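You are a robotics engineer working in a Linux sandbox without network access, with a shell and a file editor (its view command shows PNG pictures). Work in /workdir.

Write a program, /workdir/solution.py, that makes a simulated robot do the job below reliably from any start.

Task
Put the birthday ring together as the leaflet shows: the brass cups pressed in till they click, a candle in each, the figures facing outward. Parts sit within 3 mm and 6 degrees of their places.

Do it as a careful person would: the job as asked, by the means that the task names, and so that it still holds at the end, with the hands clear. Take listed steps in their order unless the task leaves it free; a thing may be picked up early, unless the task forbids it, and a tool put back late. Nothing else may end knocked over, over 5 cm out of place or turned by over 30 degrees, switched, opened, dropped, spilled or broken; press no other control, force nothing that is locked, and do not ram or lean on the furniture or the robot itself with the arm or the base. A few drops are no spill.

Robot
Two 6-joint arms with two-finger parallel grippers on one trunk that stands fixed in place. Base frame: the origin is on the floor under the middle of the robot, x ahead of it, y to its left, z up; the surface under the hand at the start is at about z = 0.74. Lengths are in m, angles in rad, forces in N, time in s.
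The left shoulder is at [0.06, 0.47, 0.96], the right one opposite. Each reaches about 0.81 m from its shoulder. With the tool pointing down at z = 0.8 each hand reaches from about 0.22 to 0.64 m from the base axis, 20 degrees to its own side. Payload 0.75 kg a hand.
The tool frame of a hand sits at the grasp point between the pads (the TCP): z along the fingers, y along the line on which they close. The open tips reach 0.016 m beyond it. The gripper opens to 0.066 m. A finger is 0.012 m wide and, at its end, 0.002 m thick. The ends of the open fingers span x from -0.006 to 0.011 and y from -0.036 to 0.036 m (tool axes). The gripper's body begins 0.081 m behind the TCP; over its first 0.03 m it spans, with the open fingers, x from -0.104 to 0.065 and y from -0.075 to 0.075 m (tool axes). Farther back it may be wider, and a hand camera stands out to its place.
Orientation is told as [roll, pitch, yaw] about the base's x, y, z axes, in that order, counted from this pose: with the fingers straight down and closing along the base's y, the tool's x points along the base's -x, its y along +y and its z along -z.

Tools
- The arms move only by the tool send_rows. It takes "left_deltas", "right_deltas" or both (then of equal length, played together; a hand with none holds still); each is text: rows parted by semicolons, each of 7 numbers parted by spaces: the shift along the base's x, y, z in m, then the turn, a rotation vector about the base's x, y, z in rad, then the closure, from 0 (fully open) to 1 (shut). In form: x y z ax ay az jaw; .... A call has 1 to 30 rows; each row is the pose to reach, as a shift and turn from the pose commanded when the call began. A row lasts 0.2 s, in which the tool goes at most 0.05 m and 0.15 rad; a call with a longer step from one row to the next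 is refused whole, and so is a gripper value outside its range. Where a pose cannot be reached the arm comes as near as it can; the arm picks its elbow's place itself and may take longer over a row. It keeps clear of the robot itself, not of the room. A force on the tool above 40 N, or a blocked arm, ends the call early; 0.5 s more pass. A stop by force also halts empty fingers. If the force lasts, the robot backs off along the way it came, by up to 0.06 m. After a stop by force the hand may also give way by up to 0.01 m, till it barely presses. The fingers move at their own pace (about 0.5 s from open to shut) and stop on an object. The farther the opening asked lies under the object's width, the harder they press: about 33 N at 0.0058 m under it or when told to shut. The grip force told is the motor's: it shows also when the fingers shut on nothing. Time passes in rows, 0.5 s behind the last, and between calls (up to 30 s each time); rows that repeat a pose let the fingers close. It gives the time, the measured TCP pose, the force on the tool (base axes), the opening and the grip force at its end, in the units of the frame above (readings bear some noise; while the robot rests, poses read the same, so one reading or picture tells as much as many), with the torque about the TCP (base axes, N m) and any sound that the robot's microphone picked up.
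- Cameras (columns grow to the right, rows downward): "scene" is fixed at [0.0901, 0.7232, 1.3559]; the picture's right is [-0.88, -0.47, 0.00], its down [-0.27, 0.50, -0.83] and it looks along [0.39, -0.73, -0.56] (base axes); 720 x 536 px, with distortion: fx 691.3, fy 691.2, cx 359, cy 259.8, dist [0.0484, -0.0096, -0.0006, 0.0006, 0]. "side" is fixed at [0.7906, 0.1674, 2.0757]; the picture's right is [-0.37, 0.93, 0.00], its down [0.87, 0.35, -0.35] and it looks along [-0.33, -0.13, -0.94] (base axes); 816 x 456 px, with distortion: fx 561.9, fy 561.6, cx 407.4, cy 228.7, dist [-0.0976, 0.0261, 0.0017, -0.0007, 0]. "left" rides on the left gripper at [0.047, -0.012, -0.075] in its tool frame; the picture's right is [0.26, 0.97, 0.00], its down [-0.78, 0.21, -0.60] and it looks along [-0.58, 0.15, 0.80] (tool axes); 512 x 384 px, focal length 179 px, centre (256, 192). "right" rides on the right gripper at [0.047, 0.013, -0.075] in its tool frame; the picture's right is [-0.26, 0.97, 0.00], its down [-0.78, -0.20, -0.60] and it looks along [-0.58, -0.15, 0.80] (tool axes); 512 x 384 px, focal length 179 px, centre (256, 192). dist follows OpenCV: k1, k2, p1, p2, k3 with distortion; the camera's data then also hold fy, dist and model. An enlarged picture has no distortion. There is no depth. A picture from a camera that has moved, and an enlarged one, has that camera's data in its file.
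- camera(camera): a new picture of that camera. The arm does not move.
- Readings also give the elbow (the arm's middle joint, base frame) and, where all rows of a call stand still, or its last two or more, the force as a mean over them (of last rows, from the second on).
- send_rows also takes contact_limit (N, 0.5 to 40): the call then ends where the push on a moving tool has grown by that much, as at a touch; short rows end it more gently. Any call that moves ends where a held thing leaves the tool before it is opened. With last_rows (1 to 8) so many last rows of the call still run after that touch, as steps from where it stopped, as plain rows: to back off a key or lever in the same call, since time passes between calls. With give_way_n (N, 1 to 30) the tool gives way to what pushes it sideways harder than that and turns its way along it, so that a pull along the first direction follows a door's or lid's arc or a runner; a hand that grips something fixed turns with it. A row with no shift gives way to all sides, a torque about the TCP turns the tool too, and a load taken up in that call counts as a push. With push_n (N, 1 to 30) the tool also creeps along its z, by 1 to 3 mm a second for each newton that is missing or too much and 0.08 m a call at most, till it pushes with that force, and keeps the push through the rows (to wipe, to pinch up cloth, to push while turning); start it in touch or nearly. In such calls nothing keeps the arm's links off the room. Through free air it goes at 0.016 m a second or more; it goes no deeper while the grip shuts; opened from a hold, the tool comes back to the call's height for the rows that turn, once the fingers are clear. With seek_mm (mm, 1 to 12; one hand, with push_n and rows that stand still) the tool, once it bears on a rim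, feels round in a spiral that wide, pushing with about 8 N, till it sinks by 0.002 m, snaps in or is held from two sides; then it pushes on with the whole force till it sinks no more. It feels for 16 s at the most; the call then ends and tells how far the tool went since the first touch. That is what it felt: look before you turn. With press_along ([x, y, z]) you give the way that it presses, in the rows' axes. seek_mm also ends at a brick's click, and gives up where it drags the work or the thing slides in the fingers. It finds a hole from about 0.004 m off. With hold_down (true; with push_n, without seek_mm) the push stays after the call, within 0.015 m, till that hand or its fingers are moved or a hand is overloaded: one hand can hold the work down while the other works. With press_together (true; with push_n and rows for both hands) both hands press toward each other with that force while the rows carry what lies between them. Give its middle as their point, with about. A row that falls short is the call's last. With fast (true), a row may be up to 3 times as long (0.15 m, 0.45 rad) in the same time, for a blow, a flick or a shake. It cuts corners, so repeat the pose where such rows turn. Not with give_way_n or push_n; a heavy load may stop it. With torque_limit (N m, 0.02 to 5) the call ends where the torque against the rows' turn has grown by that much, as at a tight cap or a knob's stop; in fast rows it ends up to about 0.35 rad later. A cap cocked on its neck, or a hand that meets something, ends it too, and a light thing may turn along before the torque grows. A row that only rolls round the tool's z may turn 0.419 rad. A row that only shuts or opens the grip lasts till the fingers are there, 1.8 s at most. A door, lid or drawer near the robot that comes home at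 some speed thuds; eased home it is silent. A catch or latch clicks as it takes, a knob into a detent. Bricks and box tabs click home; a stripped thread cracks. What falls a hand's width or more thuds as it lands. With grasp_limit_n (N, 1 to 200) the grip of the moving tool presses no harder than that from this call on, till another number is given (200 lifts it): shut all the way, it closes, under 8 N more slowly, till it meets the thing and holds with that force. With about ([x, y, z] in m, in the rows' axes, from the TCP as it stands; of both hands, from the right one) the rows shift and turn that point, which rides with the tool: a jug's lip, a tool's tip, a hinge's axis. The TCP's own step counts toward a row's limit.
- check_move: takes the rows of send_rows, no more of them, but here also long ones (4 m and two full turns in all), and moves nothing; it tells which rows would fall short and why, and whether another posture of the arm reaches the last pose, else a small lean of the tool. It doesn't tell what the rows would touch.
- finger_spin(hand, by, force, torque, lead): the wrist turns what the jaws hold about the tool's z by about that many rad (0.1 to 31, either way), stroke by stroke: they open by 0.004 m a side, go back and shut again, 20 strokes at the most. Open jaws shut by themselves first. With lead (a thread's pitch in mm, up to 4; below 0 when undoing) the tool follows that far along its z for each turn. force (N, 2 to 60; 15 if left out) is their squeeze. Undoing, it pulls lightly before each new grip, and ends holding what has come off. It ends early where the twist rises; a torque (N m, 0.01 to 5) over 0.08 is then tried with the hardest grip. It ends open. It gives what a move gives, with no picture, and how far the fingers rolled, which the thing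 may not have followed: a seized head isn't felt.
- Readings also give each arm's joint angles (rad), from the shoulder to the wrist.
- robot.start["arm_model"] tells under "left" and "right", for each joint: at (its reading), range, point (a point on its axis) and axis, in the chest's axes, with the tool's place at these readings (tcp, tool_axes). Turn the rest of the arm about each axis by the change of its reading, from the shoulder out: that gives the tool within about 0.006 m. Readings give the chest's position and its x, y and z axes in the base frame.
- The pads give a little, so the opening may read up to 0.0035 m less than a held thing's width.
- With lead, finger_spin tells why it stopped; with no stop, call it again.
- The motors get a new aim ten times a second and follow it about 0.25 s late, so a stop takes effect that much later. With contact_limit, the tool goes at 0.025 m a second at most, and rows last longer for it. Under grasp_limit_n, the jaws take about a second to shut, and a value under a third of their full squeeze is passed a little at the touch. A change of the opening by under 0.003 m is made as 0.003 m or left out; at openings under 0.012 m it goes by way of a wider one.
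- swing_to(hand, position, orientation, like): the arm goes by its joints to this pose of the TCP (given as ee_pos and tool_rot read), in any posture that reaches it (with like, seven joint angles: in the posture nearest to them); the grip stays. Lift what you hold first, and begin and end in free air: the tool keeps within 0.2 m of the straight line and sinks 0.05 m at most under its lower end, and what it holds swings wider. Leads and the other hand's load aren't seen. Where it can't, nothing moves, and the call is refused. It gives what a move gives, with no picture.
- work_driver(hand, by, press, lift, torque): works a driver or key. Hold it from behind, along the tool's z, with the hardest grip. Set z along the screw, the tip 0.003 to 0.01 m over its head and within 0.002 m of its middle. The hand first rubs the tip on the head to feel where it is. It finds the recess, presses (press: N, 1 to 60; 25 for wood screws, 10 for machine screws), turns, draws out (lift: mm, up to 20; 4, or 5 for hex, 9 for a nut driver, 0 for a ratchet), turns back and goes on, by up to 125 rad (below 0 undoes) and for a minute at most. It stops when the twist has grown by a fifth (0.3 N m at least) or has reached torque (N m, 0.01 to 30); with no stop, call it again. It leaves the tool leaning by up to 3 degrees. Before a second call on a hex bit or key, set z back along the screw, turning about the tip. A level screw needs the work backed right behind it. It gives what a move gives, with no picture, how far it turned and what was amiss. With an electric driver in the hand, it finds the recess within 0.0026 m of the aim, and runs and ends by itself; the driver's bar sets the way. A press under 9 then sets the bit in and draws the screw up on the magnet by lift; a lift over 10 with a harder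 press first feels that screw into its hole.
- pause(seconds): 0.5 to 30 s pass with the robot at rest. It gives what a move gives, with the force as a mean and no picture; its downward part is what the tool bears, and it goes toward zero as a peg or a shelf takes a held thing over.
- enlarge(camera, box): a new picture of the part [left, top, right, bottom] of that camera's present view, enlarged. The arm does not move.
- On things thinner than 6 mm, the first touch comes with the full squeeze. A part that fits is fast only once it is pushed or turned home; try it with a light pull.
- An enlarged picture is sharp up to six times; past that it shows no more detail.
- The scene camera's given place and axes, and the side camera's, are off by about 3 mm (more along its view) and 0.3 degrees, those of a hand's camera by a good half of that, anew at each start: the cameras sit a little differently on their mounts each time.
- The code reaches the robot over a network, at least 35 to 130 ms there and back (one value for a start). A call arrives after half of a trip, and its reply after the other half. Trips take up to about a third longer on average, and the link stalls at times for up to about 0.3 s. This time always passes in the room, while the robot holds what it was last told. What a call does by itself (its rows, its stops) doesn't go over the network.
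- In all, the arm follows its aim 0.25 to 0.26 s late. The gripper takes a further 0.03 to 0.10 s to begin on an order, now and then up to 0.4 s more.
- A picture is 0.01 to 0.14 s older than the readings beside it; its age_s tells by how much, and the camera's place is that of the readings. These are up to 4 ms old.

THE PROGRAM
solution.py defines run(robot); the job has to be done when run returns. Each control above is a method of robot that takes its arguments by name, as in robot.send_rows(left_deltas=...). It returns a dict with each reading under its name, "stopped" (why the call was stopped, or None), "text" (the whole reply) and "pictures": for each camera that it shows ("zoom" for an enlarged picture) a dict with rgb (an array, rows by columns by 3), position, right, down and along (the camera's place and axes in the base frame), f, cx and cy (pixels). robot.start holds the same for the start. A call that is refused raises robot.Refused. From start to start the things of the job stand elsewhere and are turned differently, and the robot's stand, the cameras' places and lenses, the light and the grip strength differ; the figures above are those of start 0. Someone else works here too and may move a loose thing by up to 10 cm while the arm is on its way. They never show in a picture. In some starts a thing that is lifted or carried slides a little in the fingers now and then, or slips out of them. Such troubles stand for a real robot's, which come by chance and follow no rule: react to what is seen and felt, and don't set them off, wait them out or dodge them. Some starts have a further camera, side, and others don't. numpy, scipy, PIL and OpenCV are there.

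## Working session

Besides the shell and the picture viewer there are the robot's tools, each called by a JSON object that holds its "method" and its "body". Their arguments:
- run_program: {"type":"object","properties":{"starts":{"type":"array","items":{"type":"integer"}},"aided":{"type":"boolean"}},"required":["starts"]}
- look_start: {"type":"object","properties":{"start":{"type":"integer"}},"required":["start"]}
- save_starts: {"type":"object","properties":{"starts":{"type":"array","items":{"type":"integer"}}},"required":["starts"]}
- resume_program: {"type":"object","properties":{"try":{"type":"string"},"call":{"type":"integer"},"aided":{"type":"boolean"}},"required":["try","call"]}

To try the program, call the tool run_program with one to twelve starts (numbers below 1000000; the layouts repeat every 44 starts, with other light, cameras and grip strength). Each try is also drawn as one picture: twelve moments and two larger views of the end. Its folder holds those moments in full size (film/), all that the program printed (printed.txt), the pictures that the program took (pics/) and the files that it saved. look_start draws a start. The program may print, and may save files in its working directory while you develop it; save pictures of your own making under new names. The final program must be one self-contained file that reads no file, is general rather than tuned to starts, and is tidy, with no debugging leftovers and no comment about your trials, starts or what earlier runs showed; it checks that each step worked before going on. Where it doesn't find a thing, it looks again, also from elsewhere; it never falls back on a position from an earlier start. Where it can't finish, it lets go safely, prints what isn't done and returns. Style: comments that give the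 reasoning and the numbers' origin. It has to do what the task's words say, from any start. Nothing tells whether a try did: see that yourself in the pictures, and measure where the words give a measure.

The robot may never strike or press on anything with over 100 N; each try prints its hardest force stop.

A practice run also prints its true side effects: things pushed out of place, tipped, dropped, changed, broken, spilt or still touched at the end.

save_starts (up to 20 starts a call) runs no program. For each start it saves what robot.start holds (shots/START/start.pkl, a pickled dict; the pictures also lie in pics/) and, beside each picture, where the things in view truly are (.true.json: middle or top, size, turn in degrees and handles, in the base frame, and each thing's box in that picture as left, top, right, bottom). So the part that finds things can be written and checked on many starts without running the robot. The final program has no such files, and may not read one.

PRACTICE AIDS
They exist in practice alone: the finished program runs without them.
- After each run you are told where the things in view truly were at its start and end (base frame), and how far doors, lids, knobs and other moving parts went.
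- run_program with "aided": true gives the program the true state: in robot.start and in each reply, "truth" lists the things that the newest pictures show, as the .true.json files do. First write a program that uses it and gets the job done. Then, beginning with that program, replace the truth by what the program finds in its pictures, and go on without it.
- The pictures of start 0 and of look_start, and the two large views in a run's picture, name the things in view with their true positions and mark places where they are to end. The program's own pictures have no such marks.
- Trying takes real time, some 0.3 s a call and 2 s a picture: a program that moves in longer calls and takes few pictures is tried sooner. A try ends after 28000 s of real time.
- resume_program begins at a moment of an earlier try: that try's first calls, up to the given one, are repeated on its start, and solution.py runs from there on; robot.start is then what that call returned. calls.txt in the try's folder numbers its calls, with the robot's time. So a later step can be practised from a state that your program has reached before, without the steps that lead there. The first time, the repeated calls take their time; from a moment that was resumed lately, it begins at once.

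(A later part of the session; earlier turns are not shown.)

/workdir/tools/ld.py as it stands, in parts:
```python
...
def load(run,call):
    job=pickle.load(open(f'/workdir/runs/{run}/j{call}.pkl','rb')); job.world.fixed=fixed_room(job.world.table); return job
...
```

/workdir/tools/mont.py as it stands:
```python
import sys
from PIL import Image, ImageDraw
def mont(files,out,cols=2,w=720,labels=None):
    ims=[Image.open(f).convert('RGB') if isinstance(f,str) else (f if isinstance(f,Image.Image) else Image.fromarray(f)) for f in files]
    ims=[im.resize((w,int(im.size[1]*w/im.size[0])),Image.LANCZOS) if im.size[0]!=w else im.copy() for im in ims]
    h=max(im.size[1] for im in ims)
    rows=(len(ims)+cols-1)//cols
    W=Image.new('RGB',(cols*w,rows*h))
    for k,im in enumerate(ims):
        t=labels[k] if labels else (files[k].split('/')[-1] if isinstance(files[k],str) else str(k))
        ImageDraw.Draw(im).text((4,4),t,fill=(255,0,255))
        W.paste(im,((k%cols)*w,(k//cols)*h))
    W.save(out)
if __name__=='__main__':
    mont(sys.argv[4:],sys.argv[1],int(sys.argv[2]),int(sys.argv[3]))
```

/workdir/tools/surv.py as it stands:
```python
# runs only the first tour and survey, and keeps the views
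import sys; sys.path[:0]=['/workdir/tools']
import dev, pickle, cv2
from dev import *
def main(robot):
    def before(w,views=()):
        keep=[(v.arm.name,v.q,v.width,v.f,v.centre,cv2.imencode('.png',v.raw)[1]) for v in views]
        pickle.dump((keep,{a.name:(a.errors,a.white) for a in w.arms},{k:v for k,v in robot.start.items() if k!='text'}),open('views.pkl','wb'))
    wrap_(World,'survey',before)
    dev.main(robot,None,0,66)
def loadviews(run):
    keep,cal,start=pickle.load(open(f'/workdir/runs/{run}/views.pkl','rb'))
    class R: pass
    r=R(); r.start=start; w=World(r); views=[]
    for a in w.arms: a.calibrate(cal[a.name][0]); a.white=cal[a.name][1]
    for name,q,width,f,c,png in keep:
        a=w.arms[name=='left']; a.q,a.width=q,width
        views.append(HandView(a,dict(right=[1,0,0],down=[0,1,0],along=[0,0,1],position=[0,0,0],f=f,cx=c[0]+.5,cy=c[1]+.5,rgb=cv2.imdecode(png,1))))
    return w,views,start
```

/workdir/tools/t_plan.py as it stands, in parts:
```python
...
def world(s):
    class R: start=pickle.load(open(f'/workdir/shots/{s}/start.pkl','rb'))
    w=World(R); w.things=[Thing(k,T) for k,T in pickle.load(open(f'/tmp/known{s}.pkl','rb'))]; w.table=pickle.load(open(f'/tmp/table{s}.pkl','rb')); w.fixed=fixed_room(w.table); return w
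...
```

View /workdir/runs/053_start7/film.png

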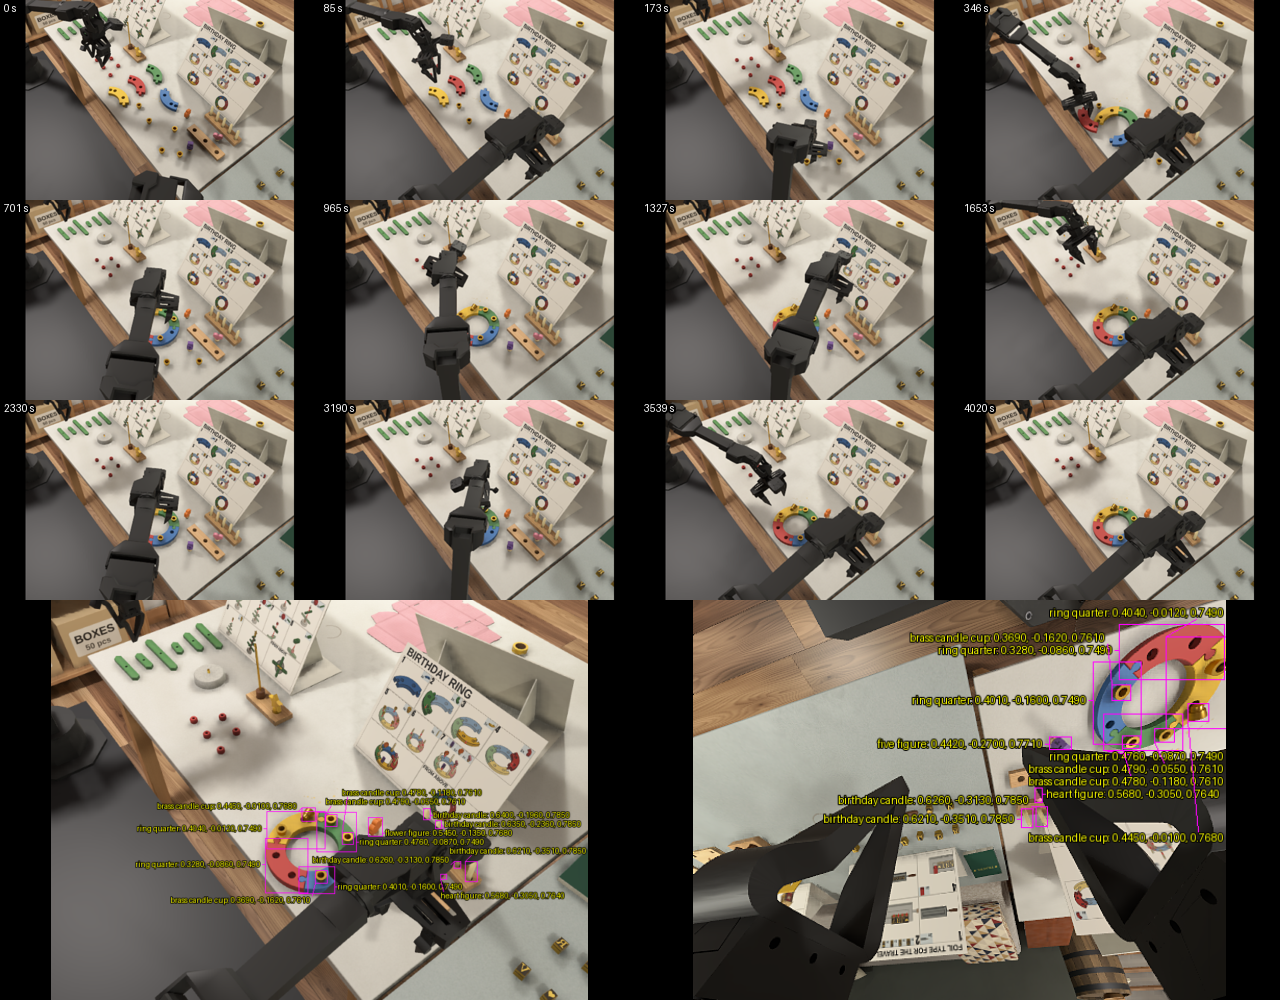

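```bash
cd /workdir && grep -nE "^STEP|PRINT|>>|pick |GIVE|END|SURVEY" runs/053_start7/log.txt | sed -n '/call 696/,$p' | cut -c1-190 | tail -50; rm -f /tmp/w/m.png; ls runs/053_start7/o06[1-9]* runs/053_start7/o07*; python3 tools/mont.py /tmp/w/m.png 3 520 runs/053_start7/o063red.jpg runs/053_start7/o066yellow.jpg runs/053_start7/o068cup.jpg $(ls runs/053_start7/pics/* | grep png | sed -n '/5[12][0-9]_/p' | head -6)
```

```text
415:STEP call 1697 t 3211 a candle in the blue quarter ring [355.2 -60. ] 163
416:  pick candle right lean 32 w 12.0 final True  [ 622.4 -197.5] -> [ 339.1 -138.3] elbow 1.08 1.17 
421:PRINT Looking again, since the blue quarter is not where it was.
422:GIVE UP holds True w 10.4
432:STEP call 1735 t 3280 a candle in the blue quarter ring [354.9 -61.9] 162
433:  pick candle right lean 32 w 12.0 final True  [ 621.7 -198.7] -> [ 337.3 -139.9] elbow 1.09 1.15 
439:PRINT Looking again, since the blue quarter is not where it was.
440:GIVE UP holds True w 10.4
450:STEP call 1775 t 3351 a candle in the blue quarter ring [354.4 -61. ] 162
451:  pick candle right lean 32 w 12.0 final True  [ 624.1 -199.4] -> [ 336.6 -139. ] elbow 0.86 1.14 
456:PRINT Looking again, since the blue quarter is not where it was.
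457:GIVE UP holds True w 10.4
467:STEP call 1812 t 3417 a candle in the blue quarter ring [354.7 -61.4] 162
468:  pick candle right lean 32 w 12.0 final True  [ 626.2 -198.2] -> [ 336.8 -139.4] elbow 1.05 1.14 
473:PRINT Looking again, since the blue quarter is not where it was.
474:GIVE UP holds True w 10.4
484:STEP call 1847 t 3483 a candle in the blue quarter ring [355.3 -59. ] 163
485:  pick candle right lean 32 w 12.0 final True  [ 627.2 -197. ] -> [ 338.6 -137.2] elbow 1.04 1.15 
490:PRINT Looking again, since the blue quarter is not where it was.
491:GIVE UP holds True w 10.4
501:STEP call 1882 t 3549 a candle in the blue quarter ring [354.5 -61.5] 162
502:  pick candle right lean 32 w 12.0 final True  [ 627.6 -196.2] -> [ 336.7 -139.5] elbow 1.04 1.14 
507:PRINT Looking again, since the blue quarter is not where it was.
508:GIVE UP holds True w 10.4
518:STEP call 1920 t 3617 a candle in the blue quarter ring [355.6 -59.9] 163
519:  pick candle right lean 32 w 12.0 final True  [ 627.9 -196.2] -> [ 338.7 -138.1] elbow 1.04 1.15 
524:PRINT Looking again, since the blue quarter is not where it was.
525:GIVE UP holds True w 10.4
535:STEP call 1956 t 3684 a candle in the blue quarter ring [355.1 -59.1] 162
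536:  pick candle right lean 32 w 12.0 final True  [ 629.2 -195.6] -> [ 337.5 -137.2] elbow 1.03 1.13 
541:PRINT Looking again, since the blue quarter is not where it was.
542:GIVE UP holds True w 10.4
552:STEP call 1996 t 3754 a candle in the green quarter ring [354.9 -61.5] 162
553:  pick candle right lean -24 w 12.0 final True  [ 628.9 -196.7] -> [ 481.  -134.4] elbow 0.97 1.06 
558:PRINT Looking again, since the green quarter is not where it was.
559:GIVE UP holds True w 10.4
569:STEP call 2033 t 3815 a candle in the green quarter ring [354.9 -60.7] 162
570:  pick candle right lean -32 w 12.0 final True  [ 627.  -198.7] -> [ 481.  -133.5] elbow 1.03 0.93 
575:PRINT Looking again, since the green quarter is not where it was.
576:GIVE UP holds True w 10.4
586:STEP call 2072 t 3882 a candle in the green quarter ring [354.6 -60.4] 162
587:  pick candle right lean 24 w 12.0 final True  [ 628.5 -197.5] -> [ 480.6 -133.5] elbow 0.89 1.03 
592:PRINT Looking again, since the green quarter is not where it was.
593:GIVE UP holds True w 10.4
604:STEP call 2107 t 3950 a candle in the green quarter ring [355.6 -61. ] 162
605:  pick candle right lean -24 w 12.0 final True  [ 630.8 -197. ] -> [ 481.  -135.2] elbow 0.95 1.04 
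610:PRINT Looking again, since the green quarter is not where it was.
611:GIVE UP holds True w 10.4
621:PRINT GIVING UP too much has gone wrong
622:END 2143 t 4020.3 cpu 809 ['a cup in the red quarter', 'a candle in the blue quarter', 'a candle in the green quarter', 'a candle in the green quarter', 'a candle in the yellow quarter',
runs/053_start7/o061red.jpg
runs/053_start7/o062green.jpg
runs/053_start7/o063red.jpg
runs/053_start7/o064cup.jpg
runs/053_start7/o065cup.jpg
runs/053_start7/o066yellow.jpg
runs/053_start7/o067cup.jpg
runs/053_start7/o068cup.jpg
runs/053_start7/o069red.jpg
runs/053_start7/o070yellow.jpg
runs/053_start7/o071red.jpg
runs/053_start7/o072candle.jpg
runs/053_start7/o073candle.jpg
runs/053_start7/o074blue.jpg
runs/053_start7/o075candle.jpg
runs/053_start7/o076candle.jpg
runs/053_start7/o077candle.jpg
runs/053_start7/o078candle.jpg
runs/053_start7/o079blue.jpg
```

```bash
cd /workdir && cat src/e_finding.py
```

```text
from d_arm import *


# ---------------------------------------------------------------- finding the parts

CELL = 3 * MM
LAYERS = np.array([4, 11, 19, 28, 38, 49, 61]) * MM      # heights over the table
AREA = (np.array([0.14, -0.52]), np.array([0.82, 0.52]))  # all that the hands can reach on it


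def grid_points(area, z):
    x, y = np.meshgrid(*(np.arange(low, high, CELL) for low, high in zip(*area)), indexing="ij")
    return np.stack([x, y, np.full_like(x, z)], -1)


def seen_at(view, points, image, hidden):
    """A picture's values at a grid of points, and weights that are zero where it shows none."""
    pixels = view.project(points)
    depth = view.depth(points)
    shown = view.inside(pixels, 1) & (depth > 0.02) & (view.sample(pixels, hidden) == 0)
    # Pictures count by their sharpness, up to the half millimetre per pixel that is of use.
    return view.sample(pixels, image), shown * np.minimum(view.f / np.maximum(depth, 0.02) / 2000, 1) ** 2


def colour_volume(views, colour, area, layers, known=()):
    """How far the views agree on a colour in each cell of space; things known hide their part."""
    total = weights = 0.0
    for view in views:
        hidden = view.hidden.copy()
        for kind, T in known:
            hidden |= cv2.dilate(view.draw(SOLIDS[kind], T), np.ones((3, 3), np.uint8))
        points = np.concatenate([grid_points(area, TABLE + z) for z in layers])
        like, weight = seen_at(view, points, view.likeness(colour), hidden)
        total, weights = total + like * weight, weights + weight
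    # A cell that no picture shows speaks neither for the colour nor against it.
    volume = (total + 0.3 * 0.02) / (weights + 0.02)
    return volume.reshape(len(layers), -1, volume.shape[1])


def proposals(views, kind, area=AREA, known=(), on_ring=False, least=0.45):
    """Poses of a part that are filled with its colour: for one place after another, the best few."""
    layers = LAYERS[1:2] if kind in QUARTERS else LAYERS
    volume = colour_volume(views, SOLIDS[kind][0].colour, area, layers, known)
    seeds = np.argwhere(volume.max(0) > 0.55)
    volume = np.pad(volume, ((0, 0), (30, 30), (30, 30)))
    options, ways, scores = [], [], []
    for way, rest in enumerate(resting_poses(kind, on_ring)):
        standing = abs(rest[2, 2]) > 0.9 and kind not in QUARTERS
        for yaw in range(0, 360 if not standing else 180 if kind in FIGURES else 1, 10):
            T = pose(rot_z(yaw * DEG)) @ rest
            core = apply(T, CORES[kind])
            middle = np.zeros(2) if kind in QUARTERS else core[:, :2].mean(0)
            cells = seeds[:, None] + 30 + np.rint((core[:, :2] - middle) / CELL).astype(int)
            layer = np.abs(core[:, 2:] - TABLE - layers).argmin(1)
            scores.append(volume[layer, cells[..., 0], cells[..., 1]].mean(1))
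            options.append(shifted(T, np.r_[-middle, 0]))
            ways.append(way)
    scores = np.array(scores)
    apart = 70 * MM if kind in QUARTERS else 30 * MM if kind in FIGURES else 20 * MM
    while scores.size and scores.max() > least:
        near = norm(seeds - seeds[scores.max(0).argmax()]) * CELL < apart
        best, chosen = scores[:, near].max(1), []
        for i in np.argsort(-best):
            alike = [options[j] for j in chosen if ways[j] == ways[i]]
            if (best[i] > 0.75 * best.max() and len(alike) < 2
                    and all(norm(difference(options[i], T)[3:]) > 35 * DEG for T in alike)):
                chosen.append(i)
        # Where a pose fits over a patch of cells, the patch's middle is taken.
        places = [area[0] + seeds[near][scores[i, near] > best[i] - 0.03].mean(0) * CELL for i in chosen]
        yield best.max(), [shifted(options[i], np.r_[place, 0]) for i, place in zip(chosen, places)]
        scores[:, near] = 0


def resting_body(kind, T, shift=5 * MM, yaw=15 * DEG):
    """A body for a part that rests on the table, where only a candle has room to lean."""
    standing = abs(T[2, 2]) > 0.9
    rise, tip = (0.2 * MM, 0.1 * DEG) if standing and kind != "candle" else (2 * MM, 2 * DEG)
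    sunk = 15 * MM if standing and kind == "candle" else -1.0
    return Body(kind, T, spread([shift, shift, rise], [tip, tip, yaw]), sunk)


def showing(views, kind, T, most=5):
    """The views that show a part best."""
    def worth(view):
        core = apply(T, CORES[kind])
        pixels = view.project(core)
        share = np.mean(view.inside(pixels, 2) & ~view.lookup(view.hidden, pixels) & (view.depth(core) > 0.02))
        return share ** 2 * view.f / norm(core.mean(0) - view.T[:3, 3]) * (share > 0.3)

    return [view for view in sorted(views, key=worth, reverse=True)[:most] if worth(view) > 0]


def find(views, kind, area=AREA, known=(), on_ring=False):
    """Parts of a kind that the views show, as fitted bodies, the surest first."""
    def fitted(T, chosen):
        body = resting_body(kind, T)
        reach = 4 * MM * max(view.f / view.depth(T[:3, 3]) for view in chosen)
        fit(chosen, [body], None, known, (max(reach, 5), max(reach / 2, 4), 3))
        return body

    found = []
    for _, (colour_score, poses) in zip(range(30), proposals(views, kind, area, known, on_ring)):
        chosen = showing(views, kind, poses[0])
        if not chosen:
            continue
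        bodies = [fitted(T, chosen) for T in poses]
        best = max(bodies, key=lambda body: body.score)
        if colour_score > 0.65 and best.score < 0.7:
            # Colour places a part only to a cell or two, and a fit may stick that far off.
            bodies += [fitted(shifted(best.before, np.r_[offset, 0]), chosen)
                       for offset in arc(0, 0, 1.5 * CELL, 0, 300, 6)]
            best = max(bodies, key=lambda body: body.score)
        # The views disagree by some millimetres, so each is scored on its own; and the worst of
        # several is left out, since in one of them something unknown may stand in front.
        alone = [Body(kind, best.T, spread(2.5 * MM, 0.5 * DEG), best.sunk) for _ in chosen]
        for view, body in zip(chosen, alone):
            fit([view], [body], None, known, (8, 4, 3))
        alone = sorted(alone, key=lambda body: body.score)[len(alone) > 3:]
        best.matched, best.count = np.sum([(body.matched, body.count) for body in alone], 0)
        best.colour_score = colour_score
        found.append(best)
    return sorted(found, key=lambda body: -body.score * body.colour_score)


# ---------------------------------------------------------------- calibrating the arms
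# The hands lie some degrees from where they are read, mostly through the joints' zeros. Seeing
# the same parts from many postures gives those zeros, and the parts' places along with them.

ERROR_SPREAD = np.r_[0.025, 0.010, 0.010, 0.055, 0.055, 0.055, [4 * MM] * 3, [0.005] * 3,
                     [0.7 * MM] * 3, [0.004] * 3]


def camera_shift(views):
    """How far a camera sits from its nominal place, from where it sees the open fingertips."""
    shifts = []
    for view in views:
        view.T, view.hidden = view.arm.mount, np.zeros_like(view.hidden)
        tips = Body("fingertips", np.eye(4), spread(2.5 * MM, 1e-4))
        fit([view], [tips], reaches=(24, 12, 6, 3))
        shifts.append((tips.matched, -tips.T[:3, 3]))
    shifts.sort(key=lambda item: -item[0])
    return np.median([shift for _, shift in shifts[:len(shifts) // 2 + 1]], 0)


class Sighting:
    """A part's pose as one picture alone has it, and how well that picture tells it."""

    def __init__(self, view, index, body, information):
        self.view, self.index, self.camera, self.T = view, index, view.T, body.T
        sight = body.T[:3, 3] - view.T[:3, 3]
        # A blurred outline seems a little too large or small, which spoils the distance of small
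        # parts; the readings themselves are good to half a millimetre and a tenth of a degree.
        blur = np.r_[sight * (0.004 if body.kind in QUARTERS else 0.05), np.zeros(3)]
        noise = np.diag(np.r_[[0.7 * MM] * 3, [0.003] * 3] ** 2)
        self.information = np.linalg.inv(np.linalg.inv(information) + np.outer(blur, blur) + noise)


def sighting(view, index, kind, T, others, slack):
    """Fit a part to one picture, from a pose that may be off by slack; None if it does not fit."""
    tip = 0.1 if kind in QUARTERS else 0.03
    body = Body(kind, T, spread(2 * slack, [tip, tip, 0.15]), resting_body(kind, T).sunk)
    reach = slack * view.f / view.depth(T[:3, 3])
    H = fit([view], [body], None, others, [r for r in (reach, reach * 0.6, reach * 0.3) if r > 4] + [4, 3])
    if body.score > 0.6 and body.matched > (40 if kind in QUARTERS else 12):
        return Sighting(view, index, body, H[6:, 6:] - 0.9 * body.prior)
    return None


def adjust(arms, sightings, parts, centres):
    """Solve for the arms' errors, which scatter about centres, and the poses of parts."""
    base = 18 * len(arms)
    for round_ in range(8):
        size = base + 6 * len(parts)
        H, g = np.zeros((size, size)), np.zeros(size)
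        for i, arm in enumerate(arms):
            k = slice(18 * i, 18 * i + 18)
            H[k, k], g[k] = np.diag(ERROR_SPREAD ** -2), (centres[i] - arm.errors) / ERROR_SPREAD ** 2
        for i, part in enumerate(parts):
            k = slice(base + 6 * i, base + 6 * i + 6)
            H[k, k], g[k] = part.prior, -part.prior @ difference(part.T, part.before)
        slopes = {view: camera_slopes(view) for view in {s.view for s in sightings}}
        for s in sightings:
            camera, slope = slopes[s.view]
            T = parts[s.index].T
            miss = difference(s.camera @ inverse(camera) @ T, s.T)
            moved = np.vstack([slope[:3] + cross(slope[3:].T, T[:3, 3] - camera[:3, 3]).T, slope[3:]])
            J = np.c_[-moved, np.eye(6)]
            # The first rounds forgive much; the later ones leave out what does not agree.
            W = s.information / (1 + miss @ s.information @ miss / (9 * 4.0 ** max(4 - round_, 0)))
            k = np.r_[18 * arms.index(s.view.arm) + np.arange(18), base + 6 * s.index + np.arange(6)]
            H[np.ix_(k, k)] += J.T @ W @ J
            g[k] -= J.T @ W @ miss
        step = np.linalg.solve(H, g)
        for i, arm in enumerate(arms):
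            arm.calibrate(arm.errors + step[18 * i:18 * i + 18])
        for i, part in enumerate(parts):
            part.T = nudged(part.T, step[base + 6 * i:base + 6 * i + 6])


def camera_slopes(view):
    """A view's camera pose, and how it changes with each of its arm's errors."""
    arm, errors = view.arm, view.arm.errors
    poses = []
    for step in np.vstack([np.eye(18) * 1e-5, np.zeros(18)]):
        arm.calibrate(errors + step)
        poses.append(arm.tool(view.q) @ arm.eye)
    return poses[-1], np.array([difference(T, poses[-1]) for T in poses[:-1]]).T / 1e-5


def first_sightings(views):
    """The quarters as each picture alone shows them, before the arms are calibrated."""
    sightings = []
    for view in views:
        for index, kind in enumerate(QUARTERS):
            for _, (_, poses) in zip(range(2), proposals([view], kind, least=0.65)):
                sightings.append(sighting(view, index, kind, poses[0], (), 12 * MM))
    return [s for s in sightings if s is not None]


def calibrate(arms, views):
    """Find the arms' errors and the four quarters; None if a quarter was not seen."""
    centres = []
    for arm in arms:
        own = [view for view in views if view.arm is arm]
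        arm.white = np.median([table_white(view.raw) for view in own], 0)
        for view in own:
            view.balance(arm.white)
        centres.append(np.r_[np.zeros(12), camera_shift(own), np.zeros(3)])
        arm.calibrate(centres[-1])
        for view in own:
            view.place()
    sightings, parts = first_sightings(views), []
    for index, kind in enumerate(QUARTERS):
        poses = [s.T for s in sightings if s.index == index]
        if len(poses) < 2:
            return None
        # The sighting nearest to the others starts each quarter off, so stray ones do not.
        T = min(poses, key=lambda T: sum(min(norm(T[:2, 3] - U[:2, 3]), 0.06) for U in poses))
        parts.append(resting_body(kind, flat(*T[:2, 3], yaw_of(T)), 0.1, 1.0))
    for slack in (6 * MM, 3 * MM, None):
        adjust(arms, sightings, parts, centres)
        for view in views:
            view.place()
        if slack:
            sightings = [sighting(view, index, part.kind, part.T,
                                  [(other.kind, other.T) for other in parts if other is not part], slack)
                         for index, part in enumerate(parts)
                         for view in showing(views, part.kind, part.T, len(views))]
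            sightings = [s for s in sightings if s is not None]
    return parts
```

```bash
cd /workdir && sed -n '/STEP call 696/,/STEP call 1735/p' runs/053_start7/log.txt | grep -vE "find (blue|green|red|five|flower|heart|candle)" | cut -c1-180 | tail -75
```

```text
   find cup 36 [100 56 0.598,0.362 L] [89 50 0.692,-0.011 L] [99 44 0.600,0.335 L] [80 45 0.699,0.025 L] [75 40 0.688,-0.218 L] [95 29 0.613,0.374]
SURVEY five 0.437,-0.270 y133; flower 0.539,-0.135 y15; heart 0.562,-0.305 y121; candle 0.622,-0.276; candle 0.625,-0.236; candle 0.623,-0.315; candle 0.620,-0.354; candle 0.626,-0
STEP call 1192 t 2171 a cup in the red quarter ring [395.6 -86.7] -180
PRINT Looking again, since no cup is to be seen.
   find yellow 18 [94 89 0.397,-0.003] [57 38 0.456,-0.027]
   find cup 18 [99 52 0.587,0.349] [88 45 0.710,-0.011 L] [98 36 0.601,0.357 L] [80 43 0.678,-0.187 L] [76 45 0.713,-0.007 L] [76 44 0.701,0.023 L]
   find yellow 36 [94 87 0.398,-0.003] [56 37 0.456,-0.027]
   find cup 36 [100 47 0.606,0.343 L] [79 46 0.699,0.025 L] [89 41 0.706,-0.011 L] [79 45 0.602,0.337] [97 36 0.612,0.378 L] [76 42 0.688,-0.188 L]
SURVEY five 0.436,-0.270 y132; flower 0.539,-0.134 y15; heart 0.562,-0.305 y122; candle 0.622,-0.314; candle 0.621,-0.353; candle 0.621,-0.276; candle 0.623,-0.237; candle 0.624,-0
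STEP call 1316 t 2423 a cup in the red quarter ring [395.4 -86.3] 180
PRINT Looking again, since no cup is to be seen.
   find yellow 18 [94 90 0.397,-0.003] [56 32 0.459,-0.030]
   find cup 18 [99 52 0.593,0.347 L] [99 46 0.613,0.367 L] [89 49 0.701,0.021 L] [80 47 0.702,0.024 L] [95 31 0.609,0.360 L] [81 35 0.615,0.352 L]
   find yellow 36 [94 91 0.398,-0.004] [51 15 0.468,-0.029]
   find cup 36 [100 46 0.610,0.365 L] [89 44 0.689,0.009 L] [98 34 0.602,0.370 L] [82 41 0.596,0.338] [86 37 0.612,0.347 L] [75 41 0.677,-0.187 L]
SURVEY five 0.436,-0.270 y132; flower 0.539,-0.135 y13; heart 0.562,-0.305 y121; candle 0.626,-0.237; candle 0.621,-0.276; candle 0.620,-0.354; candle 0.624,-0.315; candle 0.625,-0
STEP call 1440 t 2675 a cup in the red quarter ring [397.  -87.4] 178
PRINT Looking again, since no cup is to be seen.
   find yellow 18 [93 87 0.398,-0.004] [56 29 0.460,-0.032]
   find cup 18 [99 50 0.610,0.379 L] [82 59 0.351,-0.037 L] [94 47 0.579,0.350 L] [90 45 0.698,0.023 L] [97 39 0.615,0.382 L] [80 44 0.701,-0.214 L]
SURVEY five 0.436,-0.270 y133; flower 0.539,-0.134 y15; heart 0.562,-0.305 y121; cup 0.351,-0.037 LYING; candle 0.623,-0.276; candle 0.626,-0.198; candle 0.625,-0.237; candle 0.620
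STEP call 1502 t 2802 a cup in the red quarter ring [392.  -84.6] 178
PRINT Looking again, since no hand can bring the cup to its place.
   find yellow 18 [95 87 0.398,-0.004] [50 17 0.469,-0.030]
   find cup 18 [99 50 0.593,0.347 L] [67 70 0.363,-0.163 L] [99 37 0.613,0.370 L] [79 44 0.703,0.029 L] [88 37 0.704,0.015 L] [48 67 0.367,-0.013 L]
SURVEY five 0.436,-0.270 y132; flower 0.539,-0.135 y14; heart 0.562,-0.305 y121; cup 0.363,-0.163 LYING; candle 0.625,-0.237; candle 0.623,-0.276; candle 0.622,-0.315; candle 0.621
STEP call 1564 t 2928 a cup in the red quarter ring [402.4 -90.1] 175
PRINT Looking again, since no hand can bring the cup to its place.
   find yellow 18 [94 90 0.398,-0.004] [56 32 0.461,-0.032]
   find cup 18 [99 52 0.588,0.349] [70 73 0.475,-0.055 L] [91 39 0.597,0.346 L] [78 46 0.701,0.024 L] [79 43 0.677,-0.189 L] [98 34 0.608,0.363]
SURVEY five 0.436,-0.270 y132; flower 0.538,-0.135 y13; heart 0.562,-0.305 y122; cup 0.475,-0.055 LYING; candle 0.624,-0.237; candle 0.624,-0.276; candle 0.622,-0.355; candle 0.625
STEP call 1626 t 3055 a candle in the blue quarter ring [379.5 -77.7] 171
  pick candle right lean 32 w 12.0 final True  [ 625.  -199.1] -> [ 353.3 -153.2] elbow 1.07 1.45 
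   fit o72 candle 1.00/43 [-0.6  1.1 -0.1 -1.  -0.2  0.8]
   fit o73 candle 1.00/39 [ 0.5 -0.1  0.4 -5.8 -6.   0.3]
  picked w 10.4 held off [ 2.6 -0.1 -0.6 -3.3  7.3 -2.2]
   fit o74 blue 0.00/202 [ 0.   0.5 -0.  -0.2 -0.1  0.3]
PRINT Looking again, since the blue quarter is not where it was.
GIVE UP holds True w 10.4
   fit o75 candle 1.00/40 [-0.   0.1  0.1 -1.7  0.6  0.1]
   dip 4 calls [-1.3  0.4 -3.8  1.   3.  -3.1] F [-5.7, -2.8, 3.5]
   sink 2 calls, to seat 10.2 went [  0.4  -0.5 -10.7  -5.4   3.2  -0.7] F [-13.7, -8.5, 9.7]
   let go, moved since grasp [-0.6  0.3  0.   1.7  6.8 -7. ]
FIND AGAIN blue quarter call 1647
   find yellow 3 [93 61 0.410,-0.004] [48 23 0.469,-0.039]
STEP call 1661 t 3144 a candle in the blue quarter ring [354.8 -61.1] 162
  pick candle right lean 32 w 12.0 final True  [ 624.3 -197.8] -> [ 337.4 -139.2] elbow 1.07 1.15 
   fit o76 candle 1.00/44 [-1.6  0.3 -0.1  1.1 -1.9 -3.5]
   fit o77 candle 0.67/36 [ 0.2 -0.1  0.2 -0.6  2.8 -0. ]
     refit o78 candle 0.74/35 [  0.1  -0.5   0.3 -10.3   4.6   0. ]
  picked w 10.4 held off [ 1.1  0.4 -0.7 -9.4 -1.6 -5.9]
   fit o79 blue 0.01/85 [-0.   0.1 -0.  -0.  -0.   0. ]
PRINT Looking again, since the blue quarter is not where it was.
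GIVE UP holds True w 10.4
   fit o80 candle 1.00/36 [-0.   0.1  0.3 -2.6  0.9  0.2]
   dip 2 calls [-1.2 -0.2 -2.5 -5.8  7.9  1.1] F [-9.7, -5.3, 3.6]
   sink 3 calls, to seat 11.5 went [  0.3  -0.5 -12.4 -10.6  -3.   -1. ] F [-14.4, -8.8, 10.7]
   let go, moved since grasp [-0.6 -1.3 -0.1 -2.6  0.4 -5.7]
FIND AGAIN blue quarter call 1683
   find yellow 3 [93 75 0.397,-0.003] [53 15 0.465,-0.032]
STEP call 1697 t 3211 a candle in the blue quarter ring [355.2 -60. ] 163
  pick candle right lean 32 w 12.0 final True  [ 622.4 -197.5] -> [ 339.1 -138.3] elbow 1.08 1.17 
   fit o81 candle 1.00/43 [-0.7 -1.1 -0.1 -1.4  2.8  3.9]
   fit o82 candle 0.87/31 [-0.3  0.1  0.  -1.8  1.4 -0. ]
  picked w 10.4 held off [-1.1 -0.   0.4 -1.8 -0.9 -1.1]
   fit o83 blue 0.02/82 [-0.  -0.1 -0.   0.2  0.3 -0.1]
PRINT Looking again, since the blue quarter is not where it was.
GIVE UP holds True w 10.4
   fit o84 candle 0.97/34 [-0.1  0.1  0.1 -0.9  2.5 -0. ]
   dip 4 calls [ -1.3  -1.   -3.6 -11.9   6.5   9.5] F [-15.0, -10.5, 3.1]
   sink 3 calls, to seat 10.4 went [  2.4   0.6 -10.6  -1.4 -12.7   2.1] F [-1.3, 0.2, 9.1]
   let go, moved since grasp [  1.3   0.1   0.  -10.9  -6.4  14.1]
FIND AGAIN blue quarter call 1721
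   find yellow 3 [93 74 0.398,-0.005] [56 29 0.461,-0.030]
STEP call 1735 t 3280 a candle in the blue quarter ring [354.9 -61.9] 162
```

View /tmp/w/m.png

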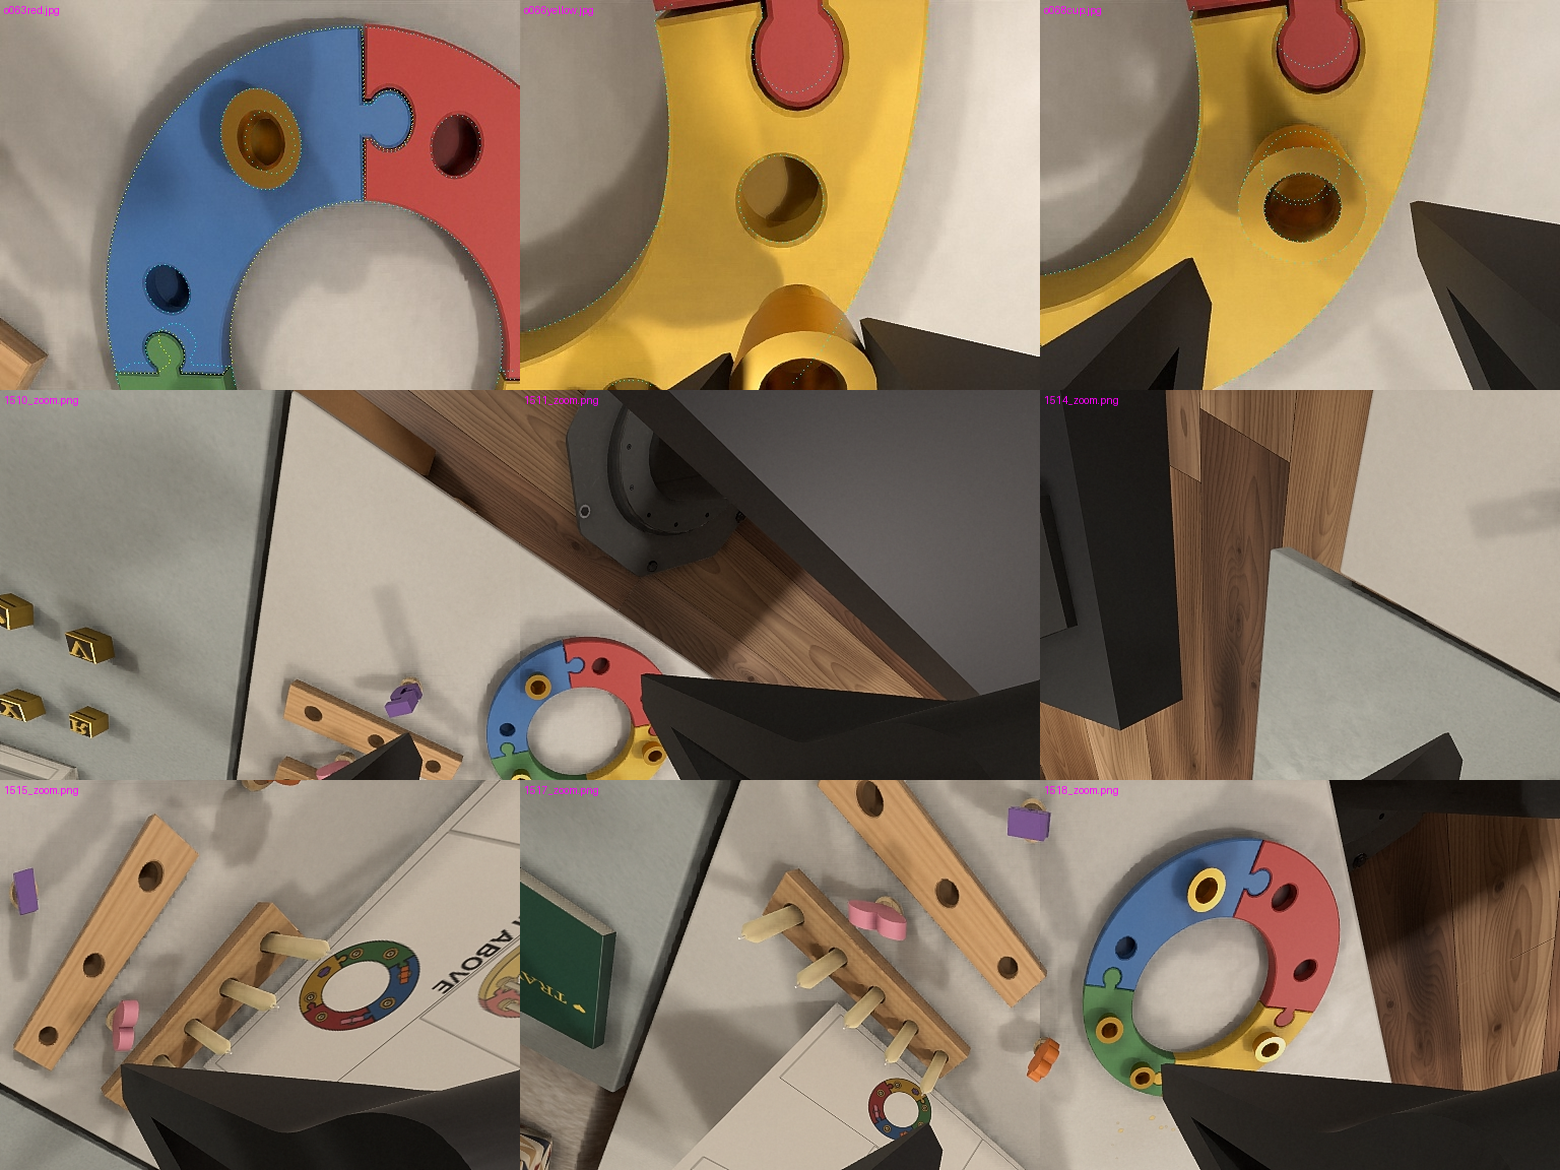

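```bash
cd /workdir && cat > /tmp/w/orth.py <<'EOF'
import sys,glob,re; sys.path[:0]=['/workdir/src','/workdir/tools']
from k_job import *
import pickle
for n in sorted(int(re.findall(r'j(\d+)',f)[0]) for f in glob.glob('runs/053_start7/j*.pkl'))[::2]:
    j=pickle.load(open(f'runs/053_start7/j{n}.pkl','rb'))
    print(n,['%.0e'%np.abs(q.T[:3,:3]@q.T[:3,:3].T-np.eye(3)).max() for q in j.world.ring])
EOF
python3 /tmp/w/orth.py | head -18; grep -h "PRINT" runs/0[2-5]*/log.txt | grep -v "^PRINT GIVING" | sed 's/PRINT Looking again, since //' | grep slipped | sort | uniq -c; grep -l slipped runs/0[2-5]*/log.txt runs/05*/printed.txt | tr '\n' ' '; rm -f /tmp/w/m.png; ls runs/053_start7/pics | awk -F_ '$1>=328 && $1<=350' | grep png | tr '\n' ' '; python3 tools/mont.py /tmp/w/m.png 4 400 $(ls runs/053_start7/pics/*png | awk -F/ '{split($4,a,"_"); if (a[1]>=328 && a[1]<=360) print}' | head -12)
```

```text
64 []
95 []
167 ['2e-15', '1e-15']
219 ['9e-16', '2e-15', '3e-15', '2e-04']
252 ['1e-15', '3e-15', '3e-15', '2e-04']
302 ['2e-15', '4e-15', '3e-15', '2e-04']
486 ['1e-14', '1e-14', '1e-14', '2e-04']
531 ['1e-14', '1e-14', '1e-14', '2e-04']
571 ['1e-14', '1e-14', '1e-14', '2e-04']
820 ['2e-13', '2e-13', '2e-13', '2e-04']
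1068 ['1e-03', '1e-03', '1e-03', '1e-03']
1316 ['2e-02', '2e-02', '2e-02', '2e-02']
1502 ['1e-01', '1e-01', '1e-01', '1e-01']
1626 ['5e-01', '5e-01', '4e-16', '2e-16']
1697 ['2e+00', '2e+00', '4e-16', '1e-15']
1775 ['2e+00', '2e+00', '4e-15', '5e-15']
1847 ['2e+00', '2e+00', '2e-14', '2e-14']
1920 ['2e+00', '2e+00', '8e-14', '9e-14']
      2 the blue quarter slipped out of the fingers.
      1 the cup slipped out of the fingers.
      4 the green quarter slipped out of the fingers.
      2 the red quarter slipped out of the fingers.
      1 the yellow quarter slipped out of the fingers.
runs/032_start6/log.txt runs/032_start7/log.txt runs/042_start18/log.txt runs/042_start23/log.txt runs/042_start25/log.txt runs/043_start34/log.txt runs/044_start39/log.txt runs/044_start40/log.txt runs/053_start7/log.txt runs/052_start222/printed.txt 333_zoom.png 336_zoom.png 337_zoom.png 338_zoom.png 339_zoom.png 342_zoom.png 350_zoom.png 
```

View /tmp/w/m.png

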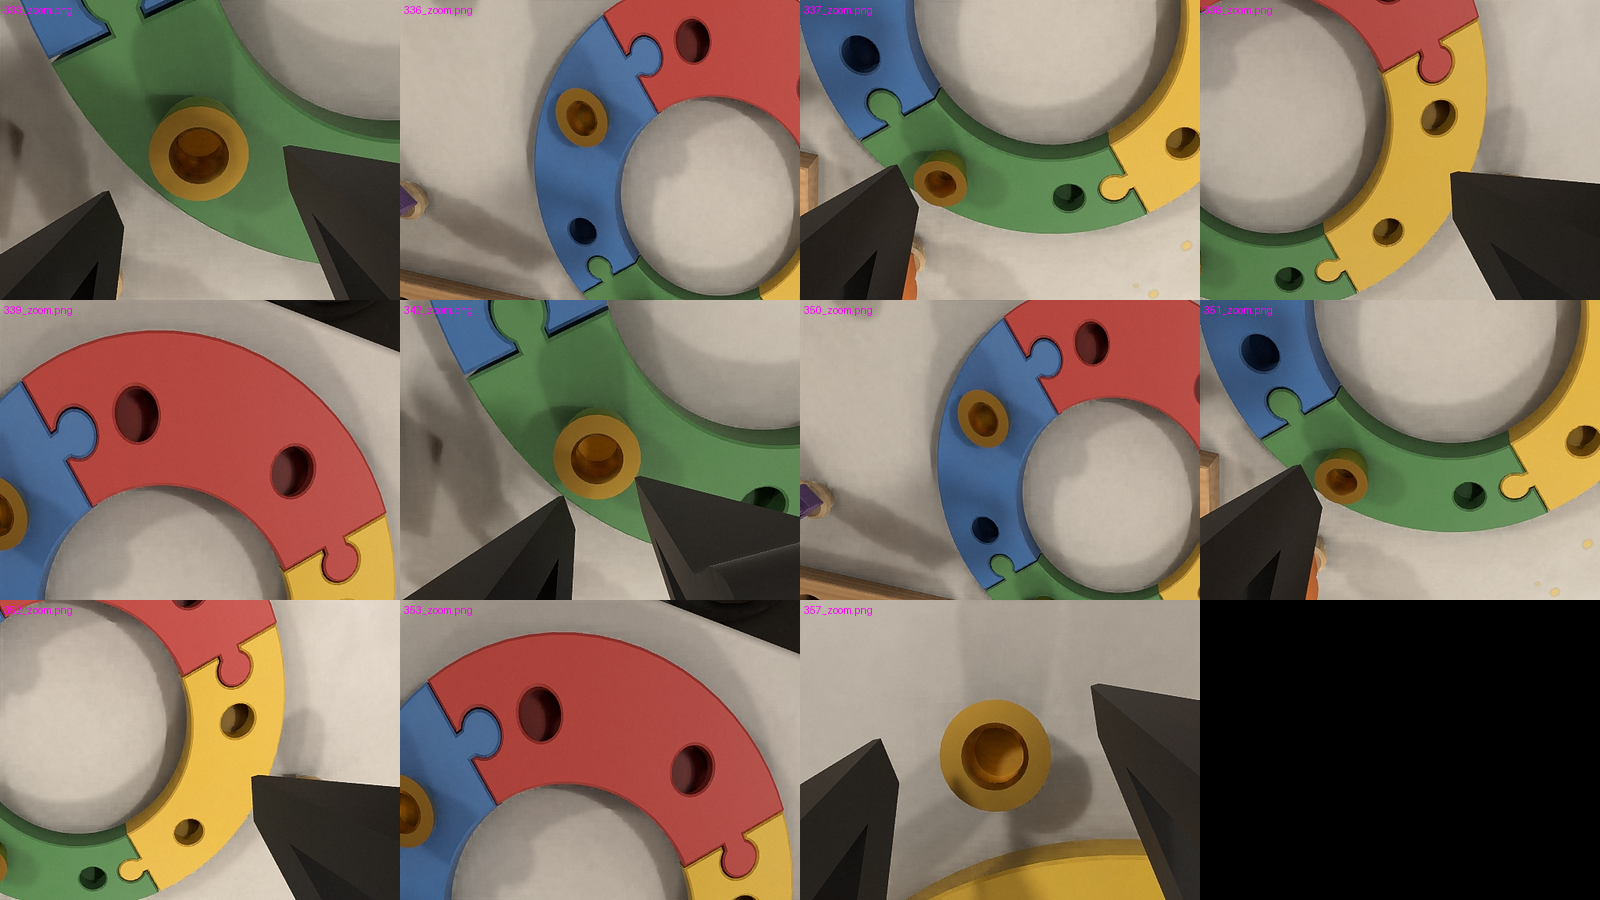

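```bash
cd /workdir; rm -f /tmp/w/m.png; python3 tools/mont.py /tmp/w/m.png 4 400 $(ls runs/053_start7/pics/*png | awk -F/ '{split($4,a,"_"); if (a[1]>=358 && a[1]<=390) print}' | head -14)
```

```text
(no output)
```

```bash
cd /workdir && cat src/f_table.py; cat tools/repics.py; sed -n '1,3p;322,345p' runs/053_start7/calls.txt | cut -c1-110
```

```text
from e_finding import *


# ---------------------------------------------------------------- what else is on the table

LEAFLET_SIZE = np.array([420, 305]) * MM     # A3 on a stand that leans back by 30 degrees
LEAFLET_AXES = rot_y(30 * DEG) @ np.array([[0, 0, -1], [-1, 0, 0], [0, 1, 0.0]])
# Patches of plain colour in its drawings: mm right of its middle and up from the table.
LEAFLET_SPOTS = {"blue": [(-178, 222), (-153, 232), (-130, 230), (88, 76), (101, 78)],
                 "green": [(-81, 228), (-74, 208), (71, 48), (76, 35), (-135, 45)],
                 "yellow": [(45, 206), (75, 211), (88, 25), (112, 28), (-100, 23)],
                 "red": [(175, 240), (181, 222), (124, 58), (118, 70), (-70, 52)]}


def find_leaflet(views):
    """The leaflet's pose (x right, y up its face, z out of it), or None if no view shows it."""
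    def match(places):
        score = 0.0
        for colour, spots in LEAFLET_SPOTS.items():
            x, y, z = (np.array(spots) * MM @ LEAFLET_AXES[:, :2].T).T
            c, s = np.cos(places[:, 2:]), np.sin(places[:, 2:])
            points = np.stack([places[:, :1] + c * x - s * y, places[:, 1:2] + s * x + c * y,
                               TABLE + z + 0 * c], -1)
            seen = [seen_at(view, points, view.likeness(colour), view.hidden) for view in views]
            score += (sum(like * weight for like, weight in seen)
                      / (sum(weight for _, weight in seen) + 0.02)).mean(1)
        return score / len(LEAFLET_SPOTS)

    place, span = np.array([0.65, 0.0, 0.0]), np.array([0.15, 0.3, 12 * DEG])
    for steps in (np.array([8 * MM, 8 * MM, 4 * DEG]), np.array([2 * MM, 2 * MM, 0.7 * DEG])):
        axes = [np.arange(-reach, reach + step / 2, step) for reach, step in zip(span, steps)]
        places = place + np.stack(np.meshgrid(*axes), -1).reshape(-1, 3)
        score = match(places)
        place, span = places[score > 0.95 * score.max()].mean(0), 1.5 * steps
    return flat(*place) @ pose(LEAFLET_AXES) if score.max() > 0.4 else None


def bareness(view):
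    """How much each pixel looks like the bare table: pale, and not much darker than in a shadow."""
    light = view.rgb.mean(2)
    pale = np.clip((0.20 - np.hypot(*chroma(view.rgb))) / 0.08, 0, 1)
    usual = np.percentile(light[(pale > 0.5) & (view.hidden == 0)], 70) if pale.any() else 255
    return (pale * np.clip((light / usual - 0.22) / 0.1, 0, 1)).astype(np.float32)


class Table:
    """Where the table top is bare, and how high the racks and other people's things stand on it."""

    def __init__(self, views, parts):
        self.leaflet = find_leaflet(views)
        points = grid_points(AREA, TABLE + LAYERS[0])
        self.cells = points[..., :2]
        total, weights, clear = 0.01, 0.01, []
        for view in views:
            known = np.zeros_like(view.hidden)
            for kind, T in parts:
                known |= cv2.dilate(view.draw(SOLIDS[kind], T), np.ones((7, 7), np.uint8))
            bare = bareness(view)
            clear.append(cv2.erode(np.max([bare, view.likeness("wood"), known], 0), np.ones((5, 5))))
            bare, weight = seen_at(view, points, bare, view.hidden | known)
            total, weights = total + bare * np.sqrt(weight), weights + np.sqrt(weight)
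        covered = total / weights < 0.6

        # The floor shows along the map's near border; thin dark lines, like the joint to the
        # next table, must not tie other things to it.
        solid = ndimage.binary_opening(np.pad(covered, 2, "edge"), np.ones((4, 4)))[2:-2, 2:-2]
        labels, _ = ndimage.label(solid)
        floor = np.isin(labels, labels[0][labels[0] > 0])
        behind = np.zeros_like(floor)
        if self.leaflet is not None:
            behind = leaflet_distance(self.leaflet, points) < 3 * MM
        rim = ndimage.binary_dilation(floor, iterations=5)     # it lies in the robot's shadow
        taken = ndimage.binary_opening(covered & ~rim & ~behind, np.ones((3, 3)))

        # The wooden racks are boards 20 mm thick. Above that, the space over a taken cell is
        # empty from where one view sees the table, a board or a known part through it.
        steps = np.arange(22, 200, 4) * MM
        stacks = points[taken][:, None] * [1, 1, 0] + np.outer(TABLE + steps, UP)
        empty = np.zeros(stacks.shape[:2], bool)
        for view, image in zip(views, clear):
            bare, weight = seen_at(view, stacks, image, view.hidden)
            empty |= (bare > 0.7) & (weight > 0)
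        empty[:, -1] = True
        self.heights = np.zeros(taken.shape)
        self.heights[taken] = steps[empty.argmax(1)]

        under_parts = np.zeros_like(covered)
        for kind, T in parts:
            for x, y, radius, _ in columns(kind, T):
                under_parts |= norm(self.cells - [x, y]) < radius + 12 * MM
        self.bare = ((weights > 0.06) | under_parts) & ~taken & ~floor & ~behind
        self.room = ndimage.distance_transform_edt(np.pad(self.bare, 1))[1:-1, 1:-1] * CELL
        tops = ndimage.maximum_filter(self.heights, 2, origin=-1)[::2, ::2]
        self.columns = np.c_[self.cells[::2, ::2][tops > 0] + CELL / 2,
                             np.full((tops > 0).sum(), CELL), TABLE + tops[tops > 0]]

    def room_at(self, places):
        """The radius of the bare patch round each of these places."""
        index = np.clip(np.rint((places - AREA[0]) / CELL).astype(int), 0, np.array(self.room.shape) - 1)
        return self.room[index[..., 0], index[..., 1]]


def leaflet_distance(leaflet, points):
    """Distance from the leaflet and from the space behind it that its stand takes up."""
    u, v, out = np.moveaxis(apply(inverse(leaflet), points), -1, 0)
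    beyond = np.maximum([np.abs(u) - LEAFLET_SIZE[0] / 2, v - LEAFLET_SIZE[1], out], 0)
    return np.sqrt((beyond ** 2).sum(0))


def columns(kind, T):
    """A part as upright cylinders that contain it: rows of x, y, radius and top."""
    if kind in QUARTERS:
        angle = np.linspace(-42, 42, 13) * DEG
        spine = np.vstack([np.c_[r * np.sin(angle), r * np.cos(angle) - 82, 0 * angle + 18]
                           for r in (69, 82, 95)] + [[64.3, -30.4, 18]])
        return np.insert(apply(T, spine * MM), 2, 9.5 * MM, axis=1)
    if kind in FIGURES and T[2, 2] > 0.9:
        half, top = corners(kind).max(0)[::2]
        spine = apply(T, [(x, 0, top) for x in np.linspace(-1, 1, 5) * (half - 5 * MM)] + [(0, 0, 17 * MM)])
        return np.insert(spine, 2, [7 * MM] * 5 + [11 * MM], axis=1)
    if abs(T[2, 2]) > 0.9:
        radius, top = corners(kind).max(0)[::2]
        ends = apply(T, np.outer([0, 0.5, 1], UP * top))
        return np.c_[ends[:, :2], [radius] * 3, np.maximum(ends[:, 2], ends[[0, 0, 2], 2])]
    # A lying part is covered by thin columns over its corners and its core.
    points = apply(T, np.vstack([corners(kind), CORES[kind]]))
    cells = np.unique(np.rint(points[:, :2] / (5 * MM)), axis=0) * 5 * MM
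    return np.c_[cells, np.tile([6 * MM if kind == "candle" else 4 * MM, points[:, 2].max()], (len(cells), 1))]
# rebuilds the tours of an unaided try from its saved pictures
import sys,glob,json; sys.path[:0]=['/workdir/tools']
from surv import *
from PIL import Image
def zooms(run):
    out=[]
    for j in sorted(glob.glob(f'/workdir/runs/{run}/pics/*zoom*.json'),key=lambda j:int(j.split('/')[-1].split('_')[0])):
        d=json.load(open(j)); d['file']=j[:-4]+'png'; d['T']=pose(np.c_[d['right'],d['down'],d['along']],d['position']); out.append(d)
    return out
def tours(run,like,count):
    w,ref,start=loadviews(like); z0=zooms(like); z=zooms(run); views=[]
    for i in range(18*count):
        r=ref[i%18]; a=r.arm; d=z[2*i]; R0=a.reading(r.q); T0=z0[2*(i%18)]['T']
        u,_,vt=np.linalg.svd((d['T']@inverse(T0)@R0)[:3,:3]); T=d['T']@inverse(T0)@R0; T[:3,:3]=u@vt
        a.q,a.width=a.angles(T),r.width
        rgb=np.hstack([np.array(Image.open(x['file']).convert('RGB')) for x in z[2*i:2*i+2]])
        views.append(HandView(a,dict(d,rgb=rgb)))
    return w,views
1 1.9 s swing_to
2 3.7 s swing_to
3 7.6 s send_rows
322 487.3 s send_rows
323 487.4 s enlarge
324 493.0 s send_rows
325 496.0 s send_rows
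326 496.9 s swing_to
327 497.9 s send_rows
328 500.1 s send_rows
329 500.9 s swing_to
330 506.3 s send_rows
331 508.9 s send_rows
332 509.1 s enlarge
333 509.1 s enlarge
334 514.6 s send_rows
335 516.0 s send_rows
336 516.8 s swing_to
337 521.5 s send_rows
338 521.6 s enlarge
339 521.7 s enlarge
340 526.1 s send_rows
341 526.9 s swing_to
342 531.2 s send_rows
343 531.3 s enlarge
344 531.4 s enlarge
345 532.9 s swing_to
```

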